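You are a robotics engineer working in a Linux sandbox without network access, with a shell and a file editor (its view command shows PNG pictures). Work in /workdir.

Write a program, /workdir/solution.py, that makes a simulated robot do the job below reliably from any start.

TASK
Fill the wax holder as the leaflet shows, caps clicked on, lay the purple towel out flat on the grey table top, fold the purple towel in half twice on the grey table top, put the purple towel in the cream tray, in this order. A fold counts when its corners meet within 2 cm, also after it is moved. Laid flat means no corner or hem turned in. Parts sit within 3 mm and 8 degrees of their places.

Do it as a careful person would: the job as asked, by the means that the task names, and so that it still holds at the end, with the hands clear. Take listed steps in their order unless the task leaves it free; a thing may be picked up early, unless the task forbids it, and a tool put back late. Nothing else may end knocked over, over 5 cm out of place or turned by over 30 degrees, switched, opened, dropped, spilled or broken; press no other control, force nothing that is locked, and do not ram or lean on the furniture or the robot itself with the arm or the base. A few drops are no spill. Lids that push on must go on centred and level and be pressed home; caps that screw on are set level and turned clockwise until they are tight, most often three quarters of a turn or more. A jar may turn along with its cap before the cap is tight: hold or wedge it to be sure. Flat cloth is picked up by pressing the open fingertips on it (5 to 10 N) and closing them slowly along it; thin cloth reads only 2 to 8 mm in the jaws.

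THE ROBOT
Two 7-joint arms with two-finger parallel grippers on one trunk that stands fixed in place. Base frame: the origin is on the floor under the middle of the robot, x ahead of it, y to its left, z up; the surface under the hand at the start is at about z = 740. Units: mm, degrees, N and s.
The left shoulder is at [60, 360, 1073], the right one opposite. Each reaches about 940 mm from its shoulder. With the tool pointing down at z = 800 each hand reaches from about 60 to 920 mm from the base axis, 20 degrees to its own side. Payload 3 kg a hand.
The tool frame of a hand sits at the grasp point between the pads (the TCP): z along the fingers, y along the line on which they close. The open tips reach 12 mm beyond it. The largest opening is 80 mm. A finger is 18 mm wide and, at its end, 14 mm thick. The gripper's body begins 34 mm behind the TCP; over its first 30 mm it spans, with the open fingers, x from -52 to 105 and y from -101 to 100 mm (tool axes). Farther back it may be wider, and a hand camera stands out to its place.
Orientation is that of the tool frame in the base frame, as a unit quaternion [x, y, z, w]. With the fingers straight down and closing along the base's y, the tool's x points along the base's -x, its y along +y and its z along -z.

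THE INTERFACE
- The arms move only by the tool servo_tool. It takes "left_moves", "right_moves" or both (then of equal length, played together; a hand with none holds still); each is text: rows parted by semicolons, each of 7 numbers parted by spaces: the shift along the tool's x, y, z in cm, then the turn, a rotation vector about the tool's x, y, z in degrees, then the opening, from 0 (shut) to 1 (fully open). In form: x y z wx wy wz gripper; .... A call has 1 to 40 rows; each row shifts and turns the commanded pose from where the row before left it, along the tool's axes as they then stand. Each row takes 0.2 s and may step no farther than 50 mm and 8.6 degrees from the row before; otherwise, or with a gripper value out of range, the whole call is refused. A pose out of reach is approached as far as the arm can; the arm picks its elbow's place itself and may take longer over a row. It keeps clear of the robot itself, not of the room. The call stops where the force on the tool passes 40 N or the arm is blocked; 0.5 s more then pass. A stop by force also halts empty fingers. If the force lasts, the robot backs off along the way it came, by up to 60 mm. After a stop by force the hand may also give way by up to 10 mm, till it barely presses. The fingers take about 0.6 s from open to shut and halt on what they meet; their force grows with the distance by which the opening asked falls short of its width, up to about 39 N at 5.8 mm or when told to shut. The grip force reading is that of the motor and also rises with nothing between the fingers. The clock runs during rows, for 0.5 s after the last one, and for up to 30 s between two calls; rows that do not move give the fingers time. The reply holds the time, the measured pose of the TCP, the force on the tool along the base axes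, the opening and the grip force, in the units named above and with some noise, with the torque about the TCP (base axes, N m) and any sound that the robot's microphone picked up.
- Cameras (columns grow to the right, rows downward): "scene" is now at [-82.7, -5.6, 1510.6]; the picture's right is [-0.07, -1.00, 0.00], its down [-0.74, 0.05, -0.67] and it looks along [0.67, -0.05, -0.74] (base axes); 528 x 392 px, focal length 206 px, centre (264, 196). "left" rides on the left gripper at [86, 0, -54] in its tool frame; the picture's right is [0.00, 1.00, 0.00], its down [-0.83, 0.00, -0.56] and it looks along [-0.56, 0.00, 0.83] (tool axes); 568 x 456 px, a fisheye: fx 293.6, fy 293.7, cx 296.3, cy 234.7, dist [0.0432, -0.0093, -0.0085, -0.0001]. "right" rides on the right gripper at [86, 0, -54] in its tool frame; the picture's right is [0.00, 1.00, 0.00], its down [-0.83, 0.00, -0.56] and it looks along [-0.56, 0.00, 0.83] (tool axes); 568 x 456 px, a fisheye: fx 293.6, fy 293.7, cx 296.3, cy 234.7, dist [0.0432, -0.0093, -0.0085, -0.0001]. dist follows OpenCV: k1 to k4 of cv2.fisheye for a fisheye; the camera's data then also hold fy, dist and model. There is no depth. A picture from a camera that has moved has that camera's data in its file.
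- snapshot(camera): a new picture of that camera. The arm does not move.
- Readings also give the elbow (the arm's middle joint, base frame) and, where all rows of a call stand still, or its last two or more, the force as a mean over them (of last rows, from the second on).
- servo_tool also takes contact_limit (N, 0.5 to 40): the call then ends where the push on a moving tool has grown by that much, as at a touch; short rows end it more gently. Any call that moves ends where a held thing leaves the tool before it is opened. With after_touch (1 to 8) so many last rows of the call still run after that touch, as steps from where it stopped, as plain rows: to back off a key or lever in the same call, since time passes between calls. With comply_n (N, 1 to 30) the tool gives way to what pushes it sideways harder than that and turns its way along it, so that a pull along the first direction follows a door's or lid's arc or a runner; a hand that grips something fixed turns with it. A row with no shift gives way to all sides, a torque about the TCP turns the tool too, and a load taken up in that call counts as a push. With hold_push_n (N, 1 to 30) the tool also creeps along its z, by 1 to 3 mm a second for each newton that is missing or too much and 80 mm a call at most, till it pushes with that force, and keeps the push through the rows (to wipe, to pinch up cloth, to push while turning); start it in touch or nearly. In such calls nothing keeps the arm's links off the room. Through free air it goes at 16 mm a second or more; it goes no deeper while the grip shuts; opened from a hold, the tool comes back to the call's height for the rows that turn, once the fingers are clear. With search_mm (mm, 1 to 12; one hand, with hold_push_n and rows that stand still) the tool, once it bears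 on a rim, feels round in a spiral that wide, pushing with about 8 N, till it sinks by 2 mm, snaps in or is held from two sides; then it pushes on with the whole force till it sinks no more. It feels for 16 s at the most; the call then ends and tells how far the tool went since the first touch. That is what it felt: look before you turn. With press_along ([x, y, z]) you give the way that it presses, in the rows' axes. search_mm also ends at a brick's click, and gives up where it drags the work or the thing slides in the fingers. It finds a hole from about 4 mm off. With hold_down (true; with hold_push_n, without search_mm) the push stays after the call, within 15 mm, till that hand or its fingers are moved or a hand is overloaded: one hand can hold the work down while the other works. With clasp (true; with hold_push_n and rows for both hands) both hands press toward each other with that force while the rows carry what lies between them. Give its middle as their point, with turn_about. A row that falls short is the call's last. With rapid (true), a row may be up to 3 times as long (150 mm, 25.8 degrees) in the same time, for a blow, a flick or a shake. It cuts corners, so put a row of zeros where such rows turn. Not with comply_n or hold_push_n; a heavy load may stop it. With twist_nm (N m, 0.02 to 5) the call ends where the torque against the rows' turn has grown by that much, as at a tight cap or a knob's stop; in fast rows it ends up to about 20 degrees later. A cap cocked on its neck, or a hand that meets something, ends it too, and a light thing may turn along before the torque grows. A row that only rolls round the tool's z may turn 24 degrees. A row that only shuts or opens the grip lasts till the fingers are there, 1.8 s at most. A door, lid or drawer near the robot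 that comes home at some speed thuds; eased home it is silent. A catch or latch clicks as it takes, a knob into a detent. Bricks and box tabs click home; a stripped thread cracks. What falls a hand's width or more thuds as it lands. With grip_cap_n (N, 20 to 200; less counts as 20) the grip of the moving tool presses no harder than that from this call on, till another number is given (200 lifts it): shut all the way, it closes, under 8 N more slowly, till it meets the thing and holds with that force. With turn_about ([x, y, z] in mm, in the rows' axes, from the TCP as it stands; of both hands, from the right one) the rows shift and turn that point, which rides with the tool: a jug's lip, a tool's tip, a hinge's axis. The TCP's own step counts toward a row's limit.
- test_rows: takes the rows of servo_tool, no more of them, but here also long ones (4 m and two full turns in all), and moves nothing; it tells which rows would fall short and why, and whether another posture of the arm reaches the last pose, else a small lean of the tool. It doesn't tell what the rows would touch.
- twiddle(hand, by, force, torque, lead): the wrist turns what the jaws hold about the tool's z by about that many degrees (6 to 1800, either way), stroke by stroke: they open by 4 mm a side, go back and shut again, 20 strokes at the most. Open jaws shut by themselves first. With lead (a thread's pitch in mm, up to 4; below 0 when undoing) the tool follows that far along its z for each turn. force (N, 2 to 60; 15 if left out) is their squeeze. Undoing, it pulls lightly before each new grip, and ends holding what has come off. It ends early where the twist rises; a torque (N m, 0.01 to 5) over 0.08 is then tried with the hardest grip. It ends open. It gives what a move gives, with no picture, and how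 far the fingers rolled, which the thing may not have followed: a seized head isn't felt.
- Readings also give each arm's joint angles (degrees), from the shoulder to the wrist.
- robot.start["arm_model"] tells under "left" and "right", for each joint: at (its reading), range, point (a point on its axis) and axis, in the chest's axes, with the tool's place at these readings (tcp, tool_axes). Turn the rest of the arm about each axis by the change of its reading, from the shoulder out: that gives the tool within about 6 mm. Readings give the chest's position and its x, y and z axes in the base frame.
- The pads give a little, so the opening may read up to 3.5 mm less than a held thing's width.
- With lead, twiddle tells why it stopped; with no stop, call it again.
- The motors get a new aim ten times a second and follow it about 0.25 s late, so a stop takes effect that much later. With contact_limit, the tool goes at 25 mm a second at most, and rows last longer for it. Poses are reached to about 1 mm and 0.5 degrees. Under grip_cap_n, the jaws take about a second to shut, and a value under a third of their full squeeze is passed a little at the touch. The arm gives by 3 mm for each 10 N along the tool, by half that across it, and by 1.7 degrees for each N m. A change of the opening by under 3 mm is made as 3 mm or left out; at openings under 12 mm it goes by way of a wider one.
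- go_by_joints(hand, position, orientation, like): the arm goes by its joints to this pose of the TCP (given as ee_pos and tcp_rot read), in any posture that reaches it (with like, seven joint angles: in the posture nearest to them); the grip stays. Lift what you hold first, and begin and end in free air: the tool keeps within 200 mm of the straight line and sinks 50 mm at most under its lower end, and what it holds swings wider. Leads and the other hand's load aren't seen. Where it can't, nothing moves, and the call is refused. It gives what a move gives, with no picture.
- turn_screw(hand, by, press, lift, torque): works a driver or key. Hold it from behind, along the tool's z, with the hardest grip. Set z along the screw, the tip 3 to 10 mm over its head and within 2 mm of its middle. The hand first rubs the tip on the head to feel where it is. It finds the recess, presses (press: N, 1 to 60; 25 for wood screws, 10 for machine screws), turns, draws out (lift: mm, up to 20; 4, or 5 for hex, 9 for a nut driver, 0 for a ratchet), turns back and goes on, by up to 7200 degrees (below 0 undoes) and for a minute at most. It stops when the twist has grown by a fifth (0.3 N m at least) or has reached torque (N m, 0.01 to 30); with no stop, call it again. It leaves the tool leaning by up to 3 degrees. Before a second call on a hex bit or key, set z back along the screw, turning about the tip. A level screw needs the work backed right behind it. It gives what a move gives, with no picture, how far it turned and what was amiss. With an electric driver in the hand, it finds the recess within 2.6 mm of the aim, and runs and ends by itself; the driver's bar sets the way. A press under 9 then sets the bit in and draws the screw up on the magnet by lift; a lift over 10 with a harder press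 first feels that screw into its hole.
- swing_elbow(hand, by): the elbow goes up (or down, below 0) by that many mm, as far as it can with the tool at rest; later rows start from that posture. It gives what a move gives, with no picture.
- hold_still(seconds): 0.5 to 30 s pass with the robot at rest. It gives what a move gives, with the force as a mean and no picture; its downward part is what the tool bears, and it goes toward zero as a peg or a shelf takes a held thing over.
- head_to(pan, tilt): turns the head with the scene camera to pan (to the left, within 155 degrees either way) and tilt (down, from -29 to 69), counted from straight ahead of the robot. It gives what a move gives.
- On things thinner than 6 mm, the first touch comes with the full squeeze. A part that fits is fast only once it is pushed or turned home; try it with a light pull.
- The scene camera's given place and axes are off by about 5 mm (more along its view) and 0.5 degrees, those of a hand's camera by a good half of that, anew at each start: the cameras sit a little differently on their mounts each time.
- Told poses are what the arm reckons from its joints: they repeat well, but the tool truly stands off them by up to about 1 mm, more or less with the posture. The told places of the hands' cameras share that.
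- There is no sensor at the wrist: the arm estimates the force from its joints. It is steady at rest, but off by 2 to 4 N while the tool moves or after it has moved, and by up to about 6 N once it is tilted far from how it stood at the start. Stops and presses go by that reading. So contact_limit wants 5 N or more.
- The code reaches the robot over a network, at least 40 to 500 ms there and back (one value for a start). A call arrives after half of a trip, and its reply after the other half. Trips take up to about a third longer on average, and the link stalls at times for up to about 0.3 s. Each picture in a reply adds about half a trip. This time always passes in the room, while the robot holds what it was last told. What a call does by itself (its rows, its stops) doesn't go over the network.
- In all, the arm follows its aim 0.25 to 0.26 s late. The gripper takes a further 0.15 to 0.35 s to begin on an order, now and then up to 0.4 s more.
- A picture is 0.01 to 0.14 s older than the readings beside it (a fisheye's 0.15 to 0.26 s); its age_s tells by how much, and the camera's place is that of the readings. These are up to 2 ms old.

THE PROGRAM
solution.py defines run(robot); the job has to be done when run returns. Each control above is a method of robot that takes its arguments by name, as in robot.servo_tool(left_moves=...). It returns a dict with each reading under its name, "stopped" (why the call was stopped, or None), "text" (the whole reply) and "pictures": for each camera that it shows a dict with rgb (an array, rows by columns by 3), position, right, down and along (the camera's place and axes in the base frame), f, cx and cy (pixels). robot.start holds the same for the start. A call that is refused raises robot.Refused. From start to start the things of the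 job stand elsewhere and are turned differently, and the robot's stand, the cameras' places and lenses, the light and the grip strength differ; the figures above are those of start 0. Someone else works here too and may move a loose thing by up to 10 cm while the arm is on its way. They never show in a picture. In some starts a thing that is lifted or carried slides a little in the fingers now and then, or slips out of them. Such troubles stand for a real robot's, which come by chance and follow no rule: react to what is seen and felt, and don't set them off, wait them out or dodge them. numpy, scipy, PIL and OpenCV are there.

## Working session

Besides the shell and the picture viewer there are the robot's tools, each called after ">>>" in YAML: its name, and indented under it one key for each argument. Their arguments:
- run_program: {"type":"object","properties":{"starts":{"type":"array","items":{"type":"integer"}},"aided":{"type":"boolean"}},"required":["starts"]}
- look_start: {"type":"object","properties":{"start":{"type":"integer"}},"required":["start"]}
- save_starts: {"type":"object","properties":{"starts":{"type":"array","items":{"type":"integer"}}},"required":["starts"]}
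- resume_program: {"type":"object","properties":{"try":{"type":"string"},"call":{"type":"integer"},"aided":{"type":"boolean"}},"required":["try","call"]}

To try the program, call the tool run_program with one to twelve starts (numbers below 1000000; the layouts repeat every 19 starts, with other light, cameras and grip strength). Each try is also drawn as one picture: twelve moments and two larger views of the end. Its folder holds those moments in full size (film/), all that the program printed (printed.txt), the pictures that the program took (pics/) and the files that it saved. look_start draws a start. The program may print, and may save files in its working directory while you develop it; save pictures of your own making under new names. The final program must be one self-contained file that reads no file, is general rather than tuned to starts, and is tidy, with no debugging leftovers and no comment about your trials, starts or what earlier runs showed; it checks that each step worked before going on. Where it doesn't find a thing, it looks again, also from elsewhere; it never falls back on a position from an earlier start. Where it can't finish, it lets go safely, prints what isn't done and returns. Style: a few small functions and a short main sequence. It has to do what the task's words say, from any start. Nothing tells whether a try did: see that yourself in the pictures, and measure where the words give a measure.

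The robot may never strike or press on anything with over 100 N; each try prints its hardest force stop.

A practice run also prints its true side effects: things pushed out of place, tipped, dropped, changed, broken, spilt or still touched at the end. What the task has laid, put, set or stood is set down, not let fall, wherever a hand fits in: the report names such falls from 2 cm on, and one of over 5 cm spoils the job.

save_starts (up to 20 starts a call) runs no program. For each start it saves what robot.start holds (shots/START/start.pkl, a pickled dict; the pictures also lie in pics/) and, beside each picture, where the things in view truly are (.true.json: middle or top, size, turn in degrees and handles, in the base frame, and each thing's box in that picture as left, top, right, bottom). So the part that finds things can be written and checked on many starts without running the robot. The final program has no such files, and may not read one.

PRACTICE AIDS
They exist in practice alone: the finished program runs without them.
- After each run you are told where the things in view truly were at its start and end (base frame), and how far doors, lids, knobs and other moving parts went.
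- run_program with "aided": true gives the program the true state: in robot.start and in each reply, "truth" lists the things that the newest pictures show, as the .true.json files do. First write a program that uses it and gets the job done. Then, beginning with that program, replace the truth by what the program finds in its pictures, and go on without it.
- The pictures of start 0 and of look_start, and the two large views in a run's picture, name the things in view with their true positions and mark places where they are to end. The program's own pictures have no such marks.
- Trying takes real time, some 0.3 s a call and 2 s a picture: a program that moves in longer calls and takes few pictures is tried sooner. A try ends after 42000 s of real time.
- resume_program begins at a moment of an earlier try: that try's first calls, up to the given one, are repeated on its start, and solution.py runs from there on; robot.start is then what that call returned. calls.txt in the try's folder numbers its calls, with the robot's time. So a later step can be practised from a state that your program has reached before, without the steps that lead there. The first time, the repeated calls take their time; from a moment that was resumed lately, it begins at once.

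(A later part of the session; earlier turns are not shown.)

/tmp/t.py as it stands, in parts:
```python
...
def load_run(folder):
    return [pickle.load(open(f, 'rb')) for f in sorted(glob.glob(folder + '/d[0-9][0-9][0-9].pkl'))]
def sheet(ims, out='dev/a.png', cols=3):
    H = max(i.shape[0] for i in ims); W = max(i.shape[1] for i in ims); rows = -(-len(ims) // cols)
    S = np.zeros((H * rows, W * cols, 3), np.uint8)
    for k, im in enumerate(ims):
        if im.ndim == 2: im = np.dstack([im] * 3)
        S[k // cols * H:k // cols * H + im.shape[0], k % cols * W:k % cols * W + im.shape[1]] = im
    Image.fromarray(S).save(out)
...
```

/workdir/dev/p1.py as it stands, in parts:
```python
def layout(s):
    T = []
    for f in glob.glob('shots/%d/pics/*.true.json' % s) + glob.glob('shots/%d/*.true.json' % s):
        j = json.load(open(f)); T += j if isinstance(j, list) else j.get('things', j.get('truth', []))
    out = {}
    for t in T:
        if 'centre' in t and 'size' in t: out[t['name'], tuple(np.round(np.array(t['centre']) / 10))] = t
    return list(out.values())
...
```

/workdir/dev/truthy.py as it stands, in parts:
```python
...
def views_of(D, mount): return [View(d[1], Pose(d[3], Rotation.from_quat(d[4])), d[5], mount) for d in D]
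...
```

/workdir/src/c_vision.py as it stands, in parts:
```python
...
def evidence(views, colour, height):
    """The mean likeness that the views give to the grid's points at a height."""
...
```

```bash
cd /workdir && cat dev/b.sh dev/t.sh dev/hook.py dev/truthy.py dev/run1.py dev/main1.py dev/data.py dev/p1.py; ls runs/036_start133 | head -40
```

```text
cd /workdir; cat src/a_core.py src/b_things.py src/c_vision.py src/d_plan.py src/e_*.py src/f_*.py dev/hook.py dev/truthy.py dev/run1.py "$@" 2>/dev/null > solution.py; python3 -c "import solution"
cd /workdir; cat src/a_core.py src/b_things.py src/c_vision.py src/d_plan.py src/e_*.py src/f_*.py dev/data.py dev/truthy.py ${1:-/tmp/m.py} 2>/dev/null > /tmp/t_$$.py; [ $# -gt 0 ] && shift; OMP_NUM_THREADS=1 OPENBLAS_NUM_THREADS=1 python3 /tmp/t_$$.py "$@"


# ================================================================ dev hooks
import os, time, pickle
VERB = False
def run_no(): return int(os.getcwd().split('/')[-1].split('_')[0])
def start_no(): return int(os.getcwd().split('start')[-1].split('_')[0])
def r1(v): return str(np.round(np.asarray(v, float), 1).tolist()).replace(' ', '')
TRUTH = {}
class Spy:
    def __init__(s, robot): s.r = robot; s.start = robot.start; s.Refused = robot.Refused; s.n = 0; s.k = 0; s.note(robot.start); s.log = open('log.txt', 'w')
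    def note(s, r):
        seen = {}; s.truth = r.get('truth') or []
        for t in r.get('truth', []) or []: seen.setdefault(t['name'], []).append(t)
        TRUTH.update(seen); s.seen = seen
    def __getattr__(s, name):
        f = getattr(s.r, name)
        def call(**kw):
            r = f(**kw); s.n += 1
            if name == 'snapshot': s.note(r)
            known = ('time', 'left_', 'right_', 'chest', 'head pan', 'left joints', 'right joints', 'stops so far')
            e = [l for l in r['text'].split('\n') if not l.startswith(known)]
            line = '%d %s %s' % (s.n, name, {k: v for k, v in kw.items() if not k.endswith('moves')})
            for h in ('left', 'right'):
                if h + '_moves' in kw and h + '_ee_pos' in r:
                    line += ' | %s n%d %s F%s w%s/%s j%s' % (h[0], kw[h + '_moves'].count(';') + 1, r1(r[h + '_ee_pos']), r1(r[h + '_contact_force']), r[h + '_grip_width'], r[h + '_gripper_force'], str(np.round(r[h + '_joint angles']).astype(int).tolist()).replace(' ', ''))
            line += ' t%s %s' % (r.get('time'), e if name != 'snapshot' else '')
            s.log.write(line + '\n'); s.log.flush()
            if VERB: print(line)
            return r
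        return call
def say(rig, *a):
    print(*a); rig.robot.log.write('   # ' + ' '.join(map(str, a)) + '\n')
NAMES = {YELLOW: 'yellow wax cartridge', PINK: 'pink wax cartridge', TALC: 'blue talc shaker', OIL: 'green oil bottle', TALC_CAP: 'talc cap', CAP: 'cartridge cap', HOLDER: 'wooden holder', LEAFLET: 'waxing leaflet', TRAY: 'cream tray'}
def tpose(t): return standing(t['centre'][0], t['centre'][1], t['yaw'] + (90 if t['name'] in ('waxing leaflet', 'cream tray') else 0), t['foot_top_z'][0])
def leaflet_pts(t): return tpose(t).apply(LEAFLET.skin)
def views_of(D, mount): return [View(d[1], Pose(d[3], Rotation.from_quat(d[4])), d[5], mount) for d in D]
def truths(D):
    T = {}
    for d in D:
        for t in d[2]:
            if 'size' in t and 'centre' in t: T[t['name'], tuple(np.round(np.array(t['centre']) / 10))] = t
    return list(T.values())
def draw(view, things, scale=1):
    im = cv2.resize(view.rgb.clip(0, 255).astype(np.uint8), None, fx=scale, fy=scale, interpolation=cv2.INTER_CUBIC)
    for kind, pose in things:
        for s in kind.solids:
            marks, out = outline_in(view, s, pose, things)
            for p, o in zip((view.project(pose.apply(marks)) + .5) * scale - .5, out):
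                cv2.line(im, tuple(np.round(p).astype(int).tolist()), tuple(np.round(p + 2 * o).astype(int).tolist()), (255, 0, 0), 1)
    return im[::-1, ::-1]
def trace(name, show=lambda a, r: ''):
    f = globals()[name]
    def g(*a, **k):
        t0 = time.time()
        try: r = f(*a, **k)
        except Exception as e: LOG('%s RAISED %r' % (name, e)); raise
        LOG('%s %.1fs %s' % (name, time.time() - t0, show(a, r))); return r
    globals()[name] = g
SPY = []
def LOG(s): SPY[0].log.write('   # ' + s + '\n'); SPY[0].log.flush()
def ps(p): return 'None' if p is None else '%s y%.0f t%.0f' % (r1(p.pos), heading(p.rot.apply([1, 0, 0])), p.tilt())
_fit = fit
def fit(views, kind, pose, *a, **k):
    r = _fit(views, kind, pose, *a, **k)
    if (len(views) == 1 and k.get('frame') is None) or k.get('calibrate'): LOG('fit %s -> %s d%s sc %.2f n%d' % (kind.name, ps(r.pose), r1(r.pose.pos - pose.pos), r.score, r.seen))
    return r
trace('search', lambda a, r: '%s %s sc %.2f' % (a[1].name, ps(r.pose), r.score))
trace('choose_grip', lambda a, r: '%s c%.0f %s side %d' % (a[1].kind.name, r.cost, ps(r.tool), r.side))
trace('pick_up'); trace('put_down'); trace('lower_in'); trace('on_its_seat', lambda a, r: r); trace('best_hand', lambda a, r: r); trace('press_cap_home'); trace('press', lambda a, r: r)
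_ns = note_sliding
def note_sliding(bench, view):
    h = bench.hold; _ns(bench, view)
    if bench.hold is not h: d = bench.hold.pose.pos - h.pose.pos; print('SLID', h.part.kind.name, r1(d), r1((bench.hold.pose.rot * h.pose.rot.inv()).as_rotvec(degrees=True))); LOG('SLID')
_look = Rig.look
def look(self, hand):
    v = _look(self, hand); SPY[0].k = getattr(SPY[0], 'k', 0) + 1
    pickle.dump((hand, v.lens, SPY[0].truth, v.tool.pos, v.tool.rot.as_quat(), self.width(hand), self.mount[hand].copy()), open('d%03d.pkl' % SPY[0].k, 'wb')); LOG('look d%03d' % SPY[0].k)
    return v
Rig.look = look

trace('slide_of', lambda a, r: r1(r))
trace('calibrated', lambda a, r: r1(a[0][0].mount))
def run(robot):
    SPY.append(Spy(robot)); rig = Rig(SPY[0]); t0 = time.time()
    bench = Bench(rig)
    try:
        survey(bench, calibrate=True); calibrate_right(bench); find_tray(bench); LOG('tray ' + ps(bench.tray)); fill_holder(bench)
    except Failed as e: print('FAILED', e)
    print('placed', sum(p.placed for p in bench.parts), 'real %.0f' % (time.time() - t0))
    if bench.hold: return
    bench.use('right'); LOG('TOWEL VIEWS')
    x, y = bench.cloth[:, :2].mean(0)
    bench.views_from([(x + 60, y, 0, -25), (x, y + 40, 90, -20), (x + 120, y + 100, 60, -25), (x + 20, y - 20, -60, -20)], 960)
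    bench.park()
    pickle.dump((bench.front, bench.holder, bench.leaflet, bench.tray, rig.mount), open('state.pkl', 'wb')) if 0 else None
    tp = lambda p: None if p is None else (p.pos, p.rot.as_quat())
    pickle.dump((bench.front, tp(bench.holder), tp(bench.leaflet), tp(bench.tray), rig.mount, SPY[0].n), open('state.pkl', 'wb'))
import glob, pickle, json, sys
from PIL import Image
def load_run(folder):
    return [pickle.load(open(f, 'rb')) for f in sorted(glob.glob(folder + '/d[0-9][0-9][0-9].pkl'))]
def sheet(ims, out='dev/a.png', cols=3):
    H = max(i.shape[0] for i in ims); W = max(i.shape[1] for i in ims); rows = -(-len(ims) // cols)
    S = np.zeros((H * rows, W * cols, 3), np.uint8)
    for k, im in enumerate(ims):
        if im.ndim == 2: im = np.dstack([im] * 3)
        S[k // cols * H:k // cols * H + im.shape[0], k % cols * W:k % cols * W + im.shape[1]] = im
    Image.fromarray(S).save(out)
def layout(s):
    T = []
    for f in glob.glob('shots/%d/pics/*.true.json' % s) + glob.glob('shots/%d/*.true.json' % s):
        j = json.load(open(f)); T += j if isinstance(j, list) else j.get('things', j.get('truth', []))
    out = {}
    for t in T:
        if 'centre' in t and 'size' in t: out[t['name'], tuple(np.round(np.array(t['centre']) / 10))] = t
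    return list(out.values())
def bench_of(s):
    T = layout(s); b = Bench(None)
    by = lambda n: [t for t in T if t['name'] == n]
    b.holder = tpose(by('wooden holder')[0])
    lf = by('waxing leaflet'); b.leaflet = tpose(lf[0]) if lf else None
    caps = by('cartridge cap')
    for p in b.parts:
        l = by(NAMES[p.kind]) if p.kind is not CAP else caps
        p.pose = tpose(l.pop(0)) if l else None
    return b
if sys.argv[1:] and sys.argv[1] == 'seat':
  for s in range(19):
    b = bench_of(s); line = 's%d holder %s' % (s, np.round([*b.holder.pos[:2], heading(b.holder.rot.apply([1, 0, 0]))]))
    for part in b.parts:
        kind = part.kind; others = b.obstacles([part, b.base_of(part)]); best = []
        for height, tilt in product(kind.grips, range(-65, 66, 5)):
            outline = [solid for solid in kind.solids if solid.foot < height - 8][-1].outline
            width = np.ptp(outline[:, 1]); held = Pose(height * UP, facing(0, tilt)).inv()
            if gap(BODY, held.apply(kind.skin)) < 2.5: continue
            o = seatings(kind, held, width, b.holder * part.seat, others)
            if o: best.append((o[0][0] + abs(tilt), height, tilt, heading(o[0][1].rot.apply([-1, 0, 0]))))
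        best.sort(); line += ' | ' + ('%.0f h%d t%d y%.0f' % best[0] if best else 'NONE'); part.placed = True
    print(line)
calls.txt
d001.pkl
d002.pkl
d003.pkl
d004.pkl
d005.pkl
d006.pkl
d007.pkl
d008.pkl
d009.pkl
d010.pkl
d011.pkl
d012.pkl
d013.pkl
d014.pkl
d015.pkl
d016.pkl
d017.pkl
d018.pkl
d019.pkl
d020.pkl
d021.pkl
d022.pkl
d023.pkl
d024.pkl
d025.pkl
d026.pkl
d027.pkl
d028.pkl
d029.pkl
d030.pkl
d031.pkl
d032.pkl
d033.pkl
d034.pkl
d035.pkl
d036.pkl
d037.pkl
d038.pkl
d039.pkl
```

```bash
cd /workdir && grep -n '#\|RAISED\|stopped\|heard' runs/036_start133/log.txt | cut -c1-220 | tail -80
```

```text
323:   # search 0.2s cartridge cap None sc 0.00
324:   # on_its_seat 0.1s True
325:   # put_down 35.3s 
326:   # best_hand 0.0s (np.float64(5.6015368501026845), 'left')
330:   # press 1.8s False
336:   # look d044
337:   # fit cartridge cap -> [515.2,354.7,845.9] y-90 t0 d[2.4,-0.1,-0.1] sc 0.40 n48
338:   # on_its_seat 0.0s True
339:   # press_cap_home 11.3s 
340:   # best_hand 0.0s (np.float64(5.6015368501026845), 'left')
344:   # press 2.1s False
350:   # look d045
351:   # fit cartridge cap -> [515.6,354.8,846.1] y-90 t0 d[2.8,-0.0,0.1] sc 0.45 n48
352:   # on_its_seat 0.0s True
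353:   # press_cap_home 9.5s 
354:   # best_hand 0.0s (np.float64(5.6015368501026845), 'left')
358:   # press 1.7s False
364:   # look d046
365:   # fit cartridge cap -> [515.4,354.8,845.6] y-90 t0 d[2.6,-0.0,-0.4] sc 0.37 n48
366:   # on_its_seat 0.0s True
367:   # press_cap_home 8.6s 
368:   # best_hand 0.0s (np.float64(5.6015368501026845), 'left')
372:   # press 1.8s False
378:   # look d047
379:   # fit cartridge cap -> [515.5,355.0,844.3] y-90 t0 d[2.6,0.2,-1.7] sc 0.40 n48
380:   # on_its_seat 0.0s True
381:   # press_cap_home 8.3s 
382:   # best_hand 0.0s (np.float64(5.6015368501026845), 'left')
386:   # press 2.0s False
392:   # look d048
393:   # fit cartridge cap -> [515.7,355.2,844.4] y-90 t0 d[2.9,0.4,-1.6] sc 0.37 n48
394:   # on_its_seat 0.0s True
395:   # press_cap_home 9.6s 
396:   # best_hand 0.0s (np.float64(5.6015368501026845), 'left')
400:   # press 1.7s False
406:   # look d049
407:   # fit cartridge cap -> [515.6,355.3,844.2] y-90 t1 d[2.8,0.5,-1.8] sc 0.38 n48
408:   # on_its_seat 0.0s True
409:   # press_cap_home 8.7s 
410:   # best_hand 0.0s (np.float64(5.6015368501026845), 'left')
414:   # press 1.9s False
420:   # look d050
421:   # fit cartridge cap -> [515.4,355.3,844.2] y-90 t0 d[2.6,0.5,-1.8] sc 0.40 n48
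422:   # on_its_seat 0.0s True
423:   # press_cap_home 9.3s 
424:   # best_hand 0.0s (np.float64(5.6015368501026845), 'left')
428:   # press 1.8s False
434:   # look d051
435:   # fit cartridge cap -> [515.6,355.0,844.7] y-90 t1 d[2.8,0.2,-1.3] sc 0.41 n48
436:   # on_its_seat 0.0s True
437:   # press_cap_home 8.8s 
438:   # best_hand 0.0s (np.float64(5.6015368501026845), 'left')
442:   # press 1.8s False
448:   # look d052
449:   # fit cartridge cap -> [515.3,355.3,844.0] y-90 t1 d[2.5,0.5,-2.0] sc 0.39 n48
450:   # on_its_seat 0.0s True
451:   # press_cap_home 8.7s 
452:   # best_hand 0.0s (np.float64(5.6015368501026845), 'left')
456:   # press 1.8s False
462:   # look d053
463:   # fit cartridge cap -> [515.4,355.1,845.0] y-90 t0 d[2.6,0.3,-1.0] sc 0.36 n48
464:   # on_its_seat 0.0s True
465:   # press_cap_home 9.1s 
466:   # best_hand 0.0s (np.float64(5.6015368501026845), 'left')
470:   # press 2.0s False
476:   # look d054
477:   # fit cartridge cap -> [515.5,354.6,845.9] y-90 t1 d[2.7,-0.2,-0.1] sc 0.42 n48
478:   # on_its_seat 0.0s True
479:   # press_cap_home 9.5s 
480:   # best_hand 0.0s (np.float64(5.6015368501026845), 'left')
484:   # press 1.8s False
490:   # look d055
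491:   # fit cartridge cap -> [515.8,355.1,844.2] y-90 t1 d[3.0,0.3,-1.8] sc 0.38 n48
492:   # on_its_seat 0.0s True
493:   # press_cap_home 9.0s 
496:   # TOWEL VIEWS
500:   # look d056
504:   # look d057
508:   # look d058
512:   # look d059
```

```bash
cd /workdir && sed -n 235,336p runs/036_start133/log.txt | cut -c1-260
```

```text
   # choose_grip 1.8s talc cap c9 [625.3,459.4,755.2] y178 t175 side 0
133 servo_tool {} | l n15 [626.2,459.3,786.3] F[-0.4,0.2,-0.5] w58.0/0.1 j[-7,31,-2,124,6,20,-17] t232.8 []
134 hold_still {'seconds': 0.5} t234.0 []
135 snapshot {'camera': 'left'} tNone 
   # look d032
   # fit talc cap -> [625.5,459.7,740.0] y-2 t0 d[0.2,0.3,0.0] sc 0.94 n74
136 servo_tool {'contact_limit': 8} | l n3 [625.6,459.8,755.5] F[-0.6,0.0,-0.1] w58.0/0.0 j[-8,36,-2,123,7,16,-18] t236.5 []
137 servo_tool {} | l n1 [625.6,459.4,755.5] F[-1.1,-0.1,0.2] w43.4/24.8 j[-8,36,-1,122,7,17,-18] t238.3 []
138 hold_still {'seconds': 0.5} t239.5 []
139 snapshot {'camera': 'left'} tNone 
   # look d033
   # fit talc cap -> [625.7,459.2,739.9] y-2 t0 d[0.2,-0.1,-0.1] sc 0.89 n74
   # pick_up 9.3s 
   # best_hand 0.2s (np.float64(16.180088119669477), 'left')
140 test_rows {} tNone ['every row is in reach']
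141 servo_tool {} | l n17 [453.3,283.2,927.5] F[-0.6,-0.4,-0.3] w43.4/25.1 j[5,-12,7,158,-4,31,45] t244.6 []
142 hold_still {'seconds': 0.5} t245.8 []
143 snapshot {'camera': 'left'} tNone 
   # look d034
   # slide_of 0.1s [-0.0,-0.0,0.1]
   # fit holder -> [480.8,318.8,740.0] y-90 t0 d[0.1,-0.0,0.0] sc 0.77 n197
   # fit talc shaker -> [455.1,282.4,746.0] y-90 t0 d[0.0,-0.2,0.0] sc 0.49 n70
144 servo_tool {} | l n6 [455.6,282.0,848.7] F[-0.8,-1.1,-0.2] w43.4/24.9 j[3,3,7,158,-13,16,53] t248.3 []
145 hold_still {'seconds': 0.5} t249.5 []
146 snapshot {'camera': 'left'} tNone 
   # look d035
   # fit holder -> [480.7,319.3,740.0] y-90 t0 d[-0.1,0.5,0.0] sc 0.82 n166
   # fit talc shaker -> [455.1,282.9,746.0] y-90 t0 d[0.1,-0.2,0.0] sc 0.26 n47
147 servo_tool {} | l n1 [455.1,282.1,846.5] F[-1.1,-1.5,-0.1] w43.4/24.7 j[3,3,7,158,-12,16,52] t250.9 []
148 servo_tool {'contact_limit': 9} | l n6 [455.9,282.7,832.9] F[-0.3,0.6,1.7] w43.4/25.2 j[4,6,6,157,-16,14,56] t253.0 ["stopped in row 6 (left hand): the force on the tool changed by as much as was asked; the commanded pose now lies on the row's line, as far
   # lower_in 7.9s 
149 servo_tool {'hold_push_n': 26, 'press_along': [0.08531429821835561, -0.0014867852964128292, 0.996352979615654]} | l n8 [456.5,282.2,829.3] F[-2.8,2.1,26.2] w43.4/25.0 j[4,7,5,157,-18,13,57] t255.3 ['heard: snap']
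   # press 4.9s True
150 servo_tool {} | l n1 [456.5,282.2,829.5] F[-0.3,-0.8,0.7] w51.5/0.1 j[4,7,5,157,-18,13,57] t257.9 []
151 servo_tool {} | l n4 [455.1,283.1,849.6] F[1.2,0.1,-0.5] w51.5/0.1 j[3,2,7,158,-12,16,52] t259.4 []
152 servo_tool {} | l n2 [454.9,282.9,908.8] F[-0.7,-0.5,-0.6] w51.5/0.0 j[4,-9,8,158,-4,27,46] t260.6 []
153 hold_still {'seconds': 0.5} t261.8 []
154 snapshot {'camera': 'left'} tNone 
   # look d036
   # fit talc cap -> [456.1,282.3,815.8] y-90 t0 d[1.1,-0.8,-0.2] sc 0.85 n61
   # on_its_seat 0.0s True
   # put_down 24.8s 
   # best_hand 0.0s (np.float64(5.605602043110544), 'left')
155 test_rows {} tNone ['every row is in reach']
   # choose_grip 1.2s cartridge cap c2 [600.2,141.6,756.0] y71 t180 side 90
156 servo_tool {} | l n26 [599.8,141.9,795.1] F[-0.4,-0.7,0.7] w57.4/0.0 j[8,33,14,119,-16,30,-76] t269.1 []
157 hold_still {'seconds': 0.5} t270.4 []
158 snapshot {'camera': 'left'} tNone 
   # look d037
   # fit cartridge cap -> [600.4,141.4,740.0] y-19 t0 d[0.1,-0.2,0.0] sc 0.84 n34
159 servo_tool {'contact_limit': 8} | l n3 [600.2,141.6,755.9] F[-0.9,0.4,-0.3] w57.4/0.0 j[9,38,12,117,-17,26,-75] t273.2 []
160 servo_tool {} | l n1 [600.1,141.4,756.0] F[-0.6,0.3,-0.3] w44.0/24.5 j[9,38,12,117,-17,26,-75] t275.0 []
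161 hold_still {'seconds': 0.5} t276.2 []
162 snapshot {'camera': 'left'} tNone 
   # look d038
   # fit cartridge cap -> [600.2,141.1,740.2] y-19 t0 d[0.0,-0.4,0.2] sc 0.87 n48
   # pick_up 10.3s 
   # best_hand 0.0s (np.float64(5.605602043110544), 'left')
163 test_rows {} tNone ['every row is in reach']
164 servo_tool {} | l n27 [683.0,659.5,922.5] F[0.4,1.2,0.2] w44.0/24.7 j[-19,34,-8,92,5,54,-29] t283.1 []
165 hold_still {'seconds': 0.5} t284.3 []
166 snapshot {'camera': 'left'} tNone 
   # look d039
   # slide_of 0.1s [-0.0,-0.0,0.0]
167 servo_tool {} | l n13 [681.0,660.3,781.6] F[-0.3,-0.6,0.1] w44.0/25.0 j[-21,48,-6,92,7,41,-30] t288.0 []
168 servo_tool {'contact_limit': 6} | l n11 [680.2,660.7,755.9] F[-1.3,0.3,0.5] w44.0/25.1 j[-20,51,-6,90,7,39,-30] t291.0 ["stopped in row 11 (left hand): the force on the tool changed by as much as was asked; the commanded pose now lies on the row's line, as
169 servo_tool {} | l n1 [679.9,659.7,756.1] F[-1.4,0.3,0.6] w64.1/0.0 j[-20,51,-6,91,7,39,-30] t292.5 ['heard: thud']
170 servo_tool {} | l n4 [679.7,659.7,785.6] F[-0.1,-0.3,0.0] w64.1/0.1 j[-20,47,-6,92,7,41,-29] t294.0 ['heard: thud']
171 servo_tool {} | l n5 [679.6,660.2,909.0] F[0.2,-0.4,-0.8] w64.1/0.0 j[-19,35,-8,93,5,53,-29] t295.8 []
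172 servo_tool {} | l n15 [537.7,331.0,1061.1] F[1.2,-0.7,-0.2] w80.1/0.0 j[-1,-2,4,121,1,76,2] t299.5 []
173 hold_still {'seconds': 0.5} t300.7 []
174 snapshot {'camera': 'left'} tNone 
   # look d040
175 servo_tool {} | l n8 [720.5,379.1,1059.3] F[0.3,-1.4,-1.5] w80.1/0.0 j[-3,28,2,80,-1,83,-1] t304.1 []
176 hold_still {'seconds': 0.5} t305.3 []
177 snapshot {'camera': 'left'} tNone 
   # look d041
178 servo_tool {} | l n18 [679.8,200.7,1059.6] F[-1.6,-0.4,-0.8] w80.1/0.0 j[5,20,15,94,-20,73,-63] t310.0 []
179 hold_still {'seconds': 0.5} t311.2 []
180 snapshot {'camera': 'left'} tNone 
   # look d042
181 servo_tool {} | l n17 [700.2,299.2,1060.6] F[-0.9,0.3,-1.0] w80.1/0.1 j[-10,9,17,115,-13,38,-155] t316.4 []
182 hold_still {'seconds': 0.5} t317.7 []
183 snapshot {'camera': 'left'} tNone 
   # look d043
   # search 0.3s leaflet [934.5,92.0,740.0] y8 t0 sc 0.71
   # search 2.7s holder [481.1,318.5,740.0] y-89 t0 sc 0.65
   # search 0.4s cartridge cap [614.3,282.1,740.0] y-4 t0 sc 0.99
   # search 0.2s cartridge cap None sc 0.00
   # on_its_seat 0.1s True
   # put_down 35.3s 
   # best_hand 0.0s (np.float64(5.6015368501026845), 'left')
184 servo_tool {} | l n21 [513.6,354.1,913.9] F[-0.7,-0.8,0.6] w0.0/19.5 j[-14,-1,15,146,1,35,-90] t326.9 []
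185 servo_tool {'contact_limit': 6} | l n12 [511.7,354.7,880.5] F[-0.2,0.3,-1.1] w0.0/19.9 j[-14,4,14,147,-2,29,-87] t330.0 []
186 servo_tool {'hold_push_n': 30, 'press_along': [-0.002828826017197022, -8.00233668231138e-06, 0.9999959988316591]} | l n8 [514.5,354.9,877.9] F[-5.0,1.1,31.0] w0.0/19.9 j[-14,5,14,147,-3,28,-87] t332.3 []
   # press 1.8s False
187 servo_tool {} | l n4 [512.4,354.9,894.3] F[-0.5,0.9,-1.9] w0.0/19.6 j[-14,2,15,147,-1,31,-88] t333.8 []
188 servo_tool {} | l n1 [512.6,355.2,908.4] F[0.5,-0.7,-0.4] w0.0/19.6 j[-14,0,15,146,0,34,-88] t334.7 []
189 servo_tool {} | l n5 [512.4,354.7,909.1] F[-0.1,-1.0,-0.8] w79.5/0.1 j[-14,0,15,146,0,34,-88] t337.2 []
190 hold_still {'seconds': 0.5} t338.5 []
191 snapshot {'camera': 'left'} tNone 
   # look d044
```

```bash
cd /workdir && grep -n '# search\|# choose\|RAISED\|heard\|stopped in\|stopped:' runs/036_start143/log.txt | cut -c1-240 | head -30; echo; grep -n '# search\|# choose\|RAISED\|heard\|on_its\|slide_of' runs/036_start139/log.txt | cut -c1-200 | tail -62 | head -42
```

```text
19:   # search 1.6s leaflet [955.5,6.9,740.0] y5 t0 sc 0.29
20:   # search 4.9s holder [461.7,231.3,740.0] y-90 t0 sc 0.43
33:   # search 4.0s pink cartridge [787.1,-26.5,740.0] y-118 t0 sc 0.73
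34:   # search 3.1s yellow cartridge [664.4,168.3,740.0] y-65 t0 sc 0.50
35:   # search 0.8s oil bottle [707.4,306.6,740.0] y6 t0 sc 0.52
36:   # search 1.4s talc shaker [787.9,179.8,740.0] y-2 t0 sc 0.73
37:   # search 1.5s cartridge cap [633.8,370.9,740.0] y25 t0 sc 0.98
38:   # search 1.3s cartridge cap [774.4,340.9,740.0] y7 t0 sc 0.98
39:   # search 0.5s talc cap [795.8,105.9,740.0] y-0 t0 sc 0.97
73:   # choose_grip 3.4s yellow cartridge c0 [664.4,168.3,833.0] y115 t180 side 0
113:   # choose_grip 0.5s pink cartridge c24 [787.1,-26.5,833.0] y152 t165 side 90
135:78 servo_tool {} | l n1 [663.6,692.0,828.7] F[0.1,0.0,0.7] w63.2/0.1 j[-18,40,-11,103,31,28,-53] t148.9 ['heard: thud']
136:79 servo_tool {} | l n4 [663.5,691.6,857.8] F[0.0,0.1,0.8] w63.2/0.1 j[-17,36,-13,104,30,30,-52] t150.3 ['heard: thud']
154:   # search 0.3s leaflet [961.0,4.1,740.0] y5 t0 sc 0.59
155:   # search 1.7s holder [465.7,228.0,740.0] y-90 t0 sc 0.80
156:   # search 1.1s pink cartridge None sc 0.00
157:   # search 0.6s oil bottle [707.3,306.6,740.0] y-45 t0 sc 0.52
158:   # search 0.8s talc shaker [787.8,179.8,740.0] y11 t0 sc 0.73
159:   # search 0.7s cartridge cap [633.8,370.9,740.0] y25 t0 sc 0.98
160:   # search 0.5s cartridge cap [774.3,341.0,740.0] y7 t0 sc 0.98
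161:   # search 0.3s talc cap [795.6,105.8,740.0] y-0 t0 sc 0.97
195:   # search 0.5s leaflet [961.9,-0.1,740.0] y5 t0 sc 0.55
196:   # search 2.6s holder [465.7,227.9,740.0] y-90 t0 sc 0.81
197:   # search 0.8s pink cartridge None sc 0.00
198:   # search 0.7s oil bottle [707.3,306.6,740.0] y-25 t0 sc 0.58
199:   # search 1.7s talc shaker [787.8,179.8,740.0] y4 t0 sc 0.71
200:   # search 1.0s cartridge cap [633.8,370.9,740.0] y25 t0 sc 0.98
201:   # search 0.7s cartridge cap [774.4,340.9,740.0] y7 t0 sc 0.95
202:   # search 0.4s talc cap [795.7,105.8,740.0] y-2 t0 sc 0.96
224:   # search 0.3s leaflet [961.4,-0.2,740.0] y5 t0 sc 0.55

19:   # search 1.0s leaflet [863.5,174.0,740.0] y2 t0 sc 0.46
20:   # search 4.3s holder [366.6,389.9,740.0] y-89 t0 sc 0.50
33:   # search 2.5s pink cartridge [376.8,239.1,740.0] y1 t0 sc 0.73
34:   # search 6.2s yellow cartridge [550.7,377.8,740.0] y97 t0 sc 0.47
35:   # search 2.4s oil bottle [645.0,166.6,740.0] y26 t0 sc 0.58
36:   # search 2.4s talc shaker [367.8,533.1,740.0] y2 t0 sc 0.76
37:   # search 1.7s cartridge cap [544.7,235.3,740.0] y-35 t0 sc 0.98
38:   # search 1.6s cartridge cap [699.5,281.2,740.0] y-64 t0 sc 0.95
39:   # search 1.5s talc cap [544.0,551.8,740.0] y-0 t0 sc 0.97
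73:   # choose_grip 3.5s yellow cartridge c1 [550.7,377.8,833.0] y97 t180 side 0
92:   # slide_of 0.2s [-0.0,-0.0,0.2]
109:   # on_its_seat 0.1s True
113:   # choose_grip 0.9s pink cartridge c6 [376.8,239.1,833.0] y-179 t175 side 0
132:   # slide_of 0.2s [-0.0,0.1,-0.0]
149:   # on_its_seat 0.1s True
153:   # choose_grip 3.2s talc shaker c35 [367.8,533.1,823.0] y152 t180 side 0
172:   # slide_of 0.3s [-0.0,0.1,0.1]
189:   # on_its_seat 0.1s True
195:   # choose_grip 4.6s oil bottle c1 [645.0,166.6,832.0] y116 t180 side 0
214:   # slide_of 0.1s [-0.0,0.0,3.1]
232:   # on_its_seat 0.0s True
238:   # choose_grip 3.9s talc cap c1 [544.0,551.8,754.5] y150 t180 side 0
257:   # slide_of 0.1s [-0.0,-0.0,-0.1]
269:151 servo_tool {'hold_push_n': 26, 'press_along': [-0.005991844212050488, -0.002023947377368189, 0.9999800005199866]} | l n8 [341.2,352.1,829.2] F[-2.3,1.8,17.1] w43.1/26.2 j[55,-14,-69,174,-48,17
278:   # on_its_seat 0.0s True
284:   # choose_grip 3.5s cartridge cap c7 [699.5,281.2,756.0] y-154 t180 side 90
299:168 servo_tool {} | l n25 [631.0,463.0,925.4] F[2.6,-0.7,-1.0] w0.2/0.0 j[-9,16,-1,120,0,43,4] t289.8 ['heard: thud', 'stopped in row 14 (left hand): the held thing left the tool; the commanded po
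301:   # put_down RAISED Surprise('the part slipped out')
318:   # search 0.3s leaflet [861.0,170.7,740.0] y2 t0 sc 0.55
319:   # search 2.9s holder [354.7,376.4,740.0] y0 t0 sc 0.21
352:   # search 0.5s leaflet [861.2,170.6,740.0] y2 t0 sc 0.49
353:   # search 5.6s holder [366.9,387.8,740.0] y-90 t0 sc 0.64
354:   # search 0.8s cartridge cap [544.4,235.0,740.0] y-36 t0 sc 0.94
355:   # search 0.9s cartridge cap [321.7,-324.2,740.0] y-90 t0 sc 0.36
356:   # on_its_seat 0.1s True
371:   # on_its_seat 0.0s True
385:   # on_its_seat 0.0s True
399:   # on_its_seat 0.0s True
413:   # on_its_seat 0.0s True
427:   # on_its_seat 0.0s True
441:   # on_its_seat 0.0s True
455:   # on_its_seat 0.0s True
```

```bash
cd /workdir && grep -n '# search\|# choose\|RAISED\|heard\|on_its\|slide_of\|stopped' runs/036_start145/log.txt | cut -c1-250 | head -70; echo; cut -c1-200 runs/036_start140/log.txt | tail -50
```

```text
19:   # search 1.7s leaflet [807.3,-83.1,740.0] y-1 t0 sc 0.55
20:   # search 4.9s holder [445.9,165.2,740.0] y-0 t0 sc 0.76
33:   # search 3.7s pink cartridge [759.5,364.7,740.0] y-33 t0 sc 0.72
34:   # search 1.4s yellow cartridge [565.1,313.0,740.0] y4 t0 sc 0.44
35:   # search 0.4s oil bottle [638.2,440.4,740.0] y-48 t0 sc 0.55
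36:   # search 0.9s talc shaker [690.9,276.0,740.0] y-7 t0 sc 0.63
37:   # search 1.4s cartridge cap [624.3,124.4,740.0] y-76 t0 sc 0.98
38:   # search 1.0s cartridge cap [808.4,296.6,740.0] y-14 t0 sc 0.97
39:   # search 0.3s talc cap [445.5,297.7,740.0] y-3 t0 sc 0.94
73:   # choose_grip 3.8s yellow cartridge c1 [565.1,313.0,833.0] y-176 t180 side 0
92:   # slide_of 0.2s [0.0,0.2,1.8]
109:   # on_its_seat 0.1s True
113:   # choose_grip 1.0s pink cartridge c1 [759.5,364.7,833.0] y147 t180 side 0
132:   # slide_of 0.2s [-0.0,0.0,-0.2]
149:   # on_its_seat 0.1s True
153:   # choose_grip 4.6s talc shaker c31 [690.9,276.0,800.0] y-172 t150 side 0
172:   # slide_of 0.1s [-0.0,0.0,0.1]
180:102 servo_tool {'contact_limit': 9} | l n12 [482.3,137.3,806.1] F[-0.3,1.9,-0.4] w44.1/33.1 j[29,25,6,127,-35,52,-28] t220.3 ["stopped in row 12 (left hand): the force on the tool changed by as much as was asked; the commanded pose now lies on th
189:   # on_its_seat 0.1s True
193:   # choose_grip 2.4s oil bottle c5 [638.2,440.4,832.0] y147 t175 side 0
212:   # slide_of 0.1s [-0.0,-0.0,-0.3]
229:   # on_its_seat 0.0s True
233:   # choose_grip 1.6s talc cap c11 [445.5,297.7,755.2] y87 t175 side 0
252:   # slide_of 0.1s [-0.1,0.0,0.4]
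262:146 servo_tool {'contact_limit': 9} | l n6 [482.6,137.2,832.6] F[-0.5,1.7,-1.7] w42.9/33.0 j[15,16,13,138,-12,31,-23] t298.6 ["stopped in row 6 (left hand): the force on the tool changed by as much as was asked; the commanded pose now lies on the
264:147 servo_tool {'hold_push_n': 26, 'press_along': [-0.08674323246934217, 0.0019826681591696357, 0.9962287290817006]} | l n8 [484.1,136.8,831.1] F[-6.3,5.3,25.9] w42.9/32.5 j[15,16,13,138,-12,30,-23] t301.1 ['heard: snap']
273:   # on_its_seat 0.0s True
277:   # choose_grip 1.3s cartridge cap c1 [808.4,296.6,756.0] y166 t180 side 0
278:154 servo_tool {} | l n20 [809.0,296.1,867.6] F[-0.5,0.8,-0.3] w37.1/0.0 j[3,50,2,72,-1,58,-9] t315.5 ['stopped in row 19 (left hand): the force on the tool passed its limit at 40 N (the readings are from after the stop); the commanded pose is no
279:   # pick_up RAISED Surprise('the hand did not arrive')
296:   # search 0.3s leaflet [809.4,17.5,740.0] y-1 t0 sc 0.56
297:   # search 3.4s holder [447.3,164.7,740.0] y-1 t0 sc 0.65
298:   # search 0.7s cartridge cap [624.3,124.6,740.0] y-76 t0 sc 0.98
299:   # search 0.5s cartridge cap [808.3,296.8,740.0] y-14 t0 sc 0.93
302:   # choose_grip 2.5s cartridge cap c17 [808.3,296.8,756.0] y76 t170 side 90
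317:176 servo_tool {} | l n22 [772.4,300.2,929.6] F[0.1,0.9,-1.6] w0.0/22.1 j[-5,40,10,82,4,61,-103] t364.3 ['heard: thud', 'stopped in row 8 (left hand): the held thing left the tool; the commanded pose is now the measured one']
319:   # put_down RAISED Surprise('the part slipped out')
336:   # search 0.3s leaflet [807.2,-81.7,740.0] y-1 t0 sc 0.55
337:   # search 2.9s holder [447.4,164.8,740.0] y-1 t0 sc 0.66
338:   # search 0.7s cartridge cap [624.3,124.6,740.0] y-76 t0 sc 0.98
339:   # search 0.6s cartridge cap [292.4,192.8,762.0] y-90 t90 sc 0.38
340:   # on_its_seat 0.1s False
373:   # search 0.5s leaflet [809.7,15.5,740.0] y-1 t0 sc 0.49
374:   # search 4.8s holder [447.0,164.7,740.0] y-1 t0 sc 0.67
375:   # search 0.7s cartridge cap [624.1,124.5,740.0] y-76 t0 sc 0.97
376:   # search 0.8s cartridge cap [293.4,245.2,762.0] y-90 t90 sc 0.30
377:   # on_its_seat 0.1s True
392:   # on_its_seat 0.0s True
406:   # on_its_seat 0.0s True
420:   # on_its_seat 0.0s True
434:   # on_its_seat 0.0s True
448:   # on_its_seat 0.0s True
462:   # on_its_seat 0.0s True
476:   # on_its_seat 0.0s True
483:275 servo_tool {} | l n4 [412.1,196.1,878.4] F[-0.3,1.6,-3.7] w0.4/0.0 j[8,-5,17,158,3,26,22] t584.5 ['stopped in row 2 (left hand): the force on the tool passed its limit at 53 N (the readings are from after the stop); the commanded pose is now 
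490:   # on_its_seat 0.0s False
491:   # press_cap_home RAISED Surprise('the cartridge cap does not sit right')
508:   # search 0.3s leaflet [809.4,17.1,740.0] y-1 t0 sc 0.57
509:   # search 2.8s holder [448.6,164.4,740.0] y-1 t0 sc 0.66
510:   # search 0.5s cartridge cap [624.3,124.6,740.0] y-76 t0 sc 0.98
511:   # search 0.5s cartridge cap [274.7,183.4,740.0] y97 t0 sc 0.48
512:   # on_its_seat 0.1s False
545:   # search 0.5s leaflet [809.8,15.3,740.0] y-1 t0 sc 0.49
546:   # search 4.8s holder [448.3,164.3,740.0] y-1 t0 sc 0.66
547:   # search 0.7s cartridge cap [624.2,124.5,740.0] y-76 t0 sc 0.97
548:   # search 0.8s cartridge cap [292.4,192.6,762.0] y-76 t90 sc 0.22
549:   # on_its_seat 0.1s False
570:   # search 0.4s leaflet [809.6,12.7,740.0] y-1 t0 sc 0.47
571:   # search 3.1s holder [447.9,164.4,740.0] y-1 t0 sc 0.67
572:   # search 0.5s cartridge cap [623.9,124.5,740.0] y-76 t0 sc 0.97

   # look d009
   # fit holder -> [638.9,473.1,740.0] y-166 t0 d[0.0,0.0,0.0] sc 0.89 n939
   # fit holder -> [638.9,473.1,740.0] y-166 t0 d[0.0,0.0,0.0] sc 0.93 n939
   # fit holder -> [638.9,473.1,740.0] y-166 t0 d[0.0,0.0,0.0] sc 0.93 n939
   # calibrated 0.4s [2.7,-1.3,-3.5,-0.1,0.1,-0.2]
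32 servo_tool {} | r n22 [481.0,-520.3,1059.8] F[-0.8,2.6,-0.5] w80.0/0.1 j[-128,42,115,135,-40,71,10] t71.5 []
33 go_by_joints {'hand': 'right', 'position': [481.0, -520.3, 1059.8], 'like': [0, 0, 0, 130, 0, 55, 0], 'orientation': [-0.0019999910000607496, 0.9999955000303749, 0.0009999955000303748, 0.0019999910
34 servo_tool {} | r n10 [716.0,-379.9,1060.2] F[1.2,1.6,0.2] w80.0/0.1 j[-2,42,0,56,-1,108,-1] t79.5 []
35 hold_still {'seconds': 0.5} t80.8 []
36 snapshot {'camera': 'right'} tNone 
   # look d010
37 servo_tool {} | r n20 [675.8,-330.2,1060.3] F[-0.9,0.6,1.4] w80.0/0.1 j[1,15,10,102,-29,71,-68] t85.9 []
38 hold_still {'seconds': 0.5} t87.1 []
39 snapshot {'camera': 'right'} tNone 
   # look d011
40 servo_tool {} | r n20 [715.4,-259.6,1059.3] F[-2.1,1.2,0.1] w80.0/0.0 j[6,44,4,51,1,109,9] t92.3 []
41 hold_still {'seconds': 0.5} t93.6 []
42 snapshot {'camera': 'right'} tNone 
   # look d012
43 servo_tool {} | r n20 [676.0,-209.6,1060.1] F[0.4,1.6,0.1] w80.0/0.0 j[9,21,13,92,-28,78,-60] t98.7 []
44 hold_still {'seconds': 0.5} t100.0 []
45 snapshot {'camera': 'right'} tNone 
   # look d013
46 servo_tool {} | r n20 [715.9,-500.3,1060.4] F[-0.7,-0.1,-0.3] w80.0/0.1 j[-9,47,-4,46,-2,111,-12] t105.3 []
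47 hold_still {'seconds': 0.5} t106.5 []
48 snapshot {'camera': 'right'} tNone 
   # look d014
49 servo_tool {} | r n21 [676.3,-450.1,1061.0] F[-0.5,0.5,-0.7] w80.0/0.0 j[-6,13,5,104,-29,65,-78] t111.8 []
50 hold_still {'seconds': 0.5} t113.0 []
51 snapshot {'camera': 'right'} tNone 
   # look d015
   # TOWEL VIEWS
52 servo_tool {} | r n22 [693.1,-90.8,1059.0] F[-0.3,1.4,-1.0] w80.0/0.1 j[18,58,9,28,3,118,24] t118.7 ['right hand out of reach, approached as far as the arm can: row 20 (row 20: the arm is stretched
53 hold_still {'seconds': 0.5} t119.9 []
54 snapshot {'camera': 'right'} tNone 
   # look d016
55 servo_tool {} | r n25 [720.7,-13.4,961.1] F[-0.6,1.6,0.4] w80.0/0.0 j[34,53,-3,52,-15,85,-56] t127.4 []
56 hold_still {'seconds': 0.5} t128.6 []
57 snapshot {'camera': 'right'} tNone 
   # look d017
58 servo_tool {} | r n16 [696.5,-29.3,959.7] F[-1.7,0.9,-0.8] w80.0/0.0 j[33,64,-5,32,-8,106,-31] t133.0 ['right hand out of reach, approached as far as the arm can: row 13 (row 13: the arm is stretch
59 hold_still {'seconds': 0.5} t134.2 []
60 snapshot {'camera': 'right'} tNone 
   # look d018
61 servo_tool {} | r n28 [740.5,-73.0,959.9] F[-0.1,1.5,-1.3] w80.0/0.0 j[30,46,-18,69,34,75,65] t141.3 []
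62 hold_still {'seconds': 0.5} t142.5 []
63 snapshot {'camera': 'right'} tNone 
   # look d019
64 servo_tool {} | r n18 [478.6,-520.5,1060.5] F[2.1,1.7,-1.8] w80.0/0.2 j[21,-22,-40,138,-16,60,-8] t147.3 []
65 go_by_joints {'hand': 'right', 'position': [478.6, -520.5, 1060.5], 'like': [0, 0, 0, 130, 0, 55, 0], 'orientation': [0.0019999860001469983, 0.9999930000734992, -0.0029999790002204975, 0.0009999930
```

```bash
cd /workdir && cat > /tmp/m.py <<'E'
for run in ('036_start139','036_start145'):
    D = load_run('runs/'+run); last=None
    print(run, len(D))
    for k,d in enumerate(D):
        l=[(np.round(t['centre']).tolist(), t.get('foot_top_z'), t.get('yaw'), {a:b for a,b in t.items() if a not in ('name','centre','foot_top_z','yaw','box','size')}) for t in d[2] if t['name']=='cartridge cap']
        s=str(sorted(x[0] for x in l))
        if k>28 and s!=last and k<50: print(k+1,l)
        last=s
E
sh dev/t.sh | cut -c1-330
```

```text
036_start139 65
39 [([543.0, 235.0, 753.0], [740.0, 766.0], -35.0, {'tilt': 0}), ([637.0, 373.0, 753.0], [740.0, 766.0], -161.0, {'tilt': 180})]
036_start145 85
43 [([822.0, 318.0, 753.0], [740.0, 766.0], -5.0, {'tilt': 180}), ([625.0, 125.0, 753.0], [740.0, 766.0], -76.0, {'tilt': 0})]
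```

```bash
cd /workdir && cat > /tmp/m.py <<'E'
D = load_run('runs/036_start140')
V = views_of(D[9:15], D[10][6])
print([t for t in layout(7) if t['name']=='cream tray'])
e = evidence(V[:2],'white',4)
e2 = evidence(V,'white',4)
ims=[v.rgb.clip(0,255).astype(np.uint8)[::-1,::-1] for v in V[:4]]+[(np.clip(x,0,1)*255).astype(np.uint8)[::-1,::-1] for x in (e,e2)]
sheet(ims)
E
sh dev/t.sh
```

```text
Traceback (most recent call last):
  File "/tmp/t_3546.py", line 1123, in <module>
    print([t for t in layout(7) if t['name']=='cream tray'])
                      ^^^^^^
NameError: name 'layout' is not defined. Did you mean: 'about'?
```

View /workdir/dev/a.png

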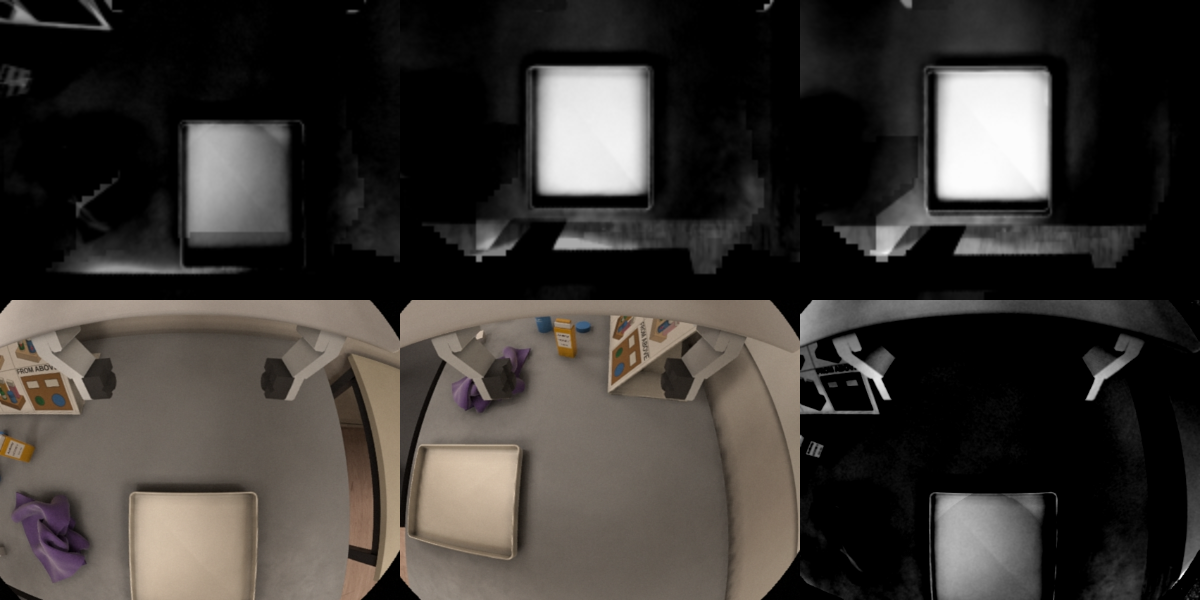

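```bash
cd /workdir && sed -n '1,8p' dev/p1.py >> dev/data.py && sh dev/t.sh
```

```text
[{'name': 'cream tray', 'centre': [665.0, -385.0, 754.0], 'size': [235.0, 275.0, 28.0], 'yaw': -90.0, 'tilt': 0, 'foot_top_z': [740.0, 768.0], 'box': [-43, 152, 41, 273]}]
```

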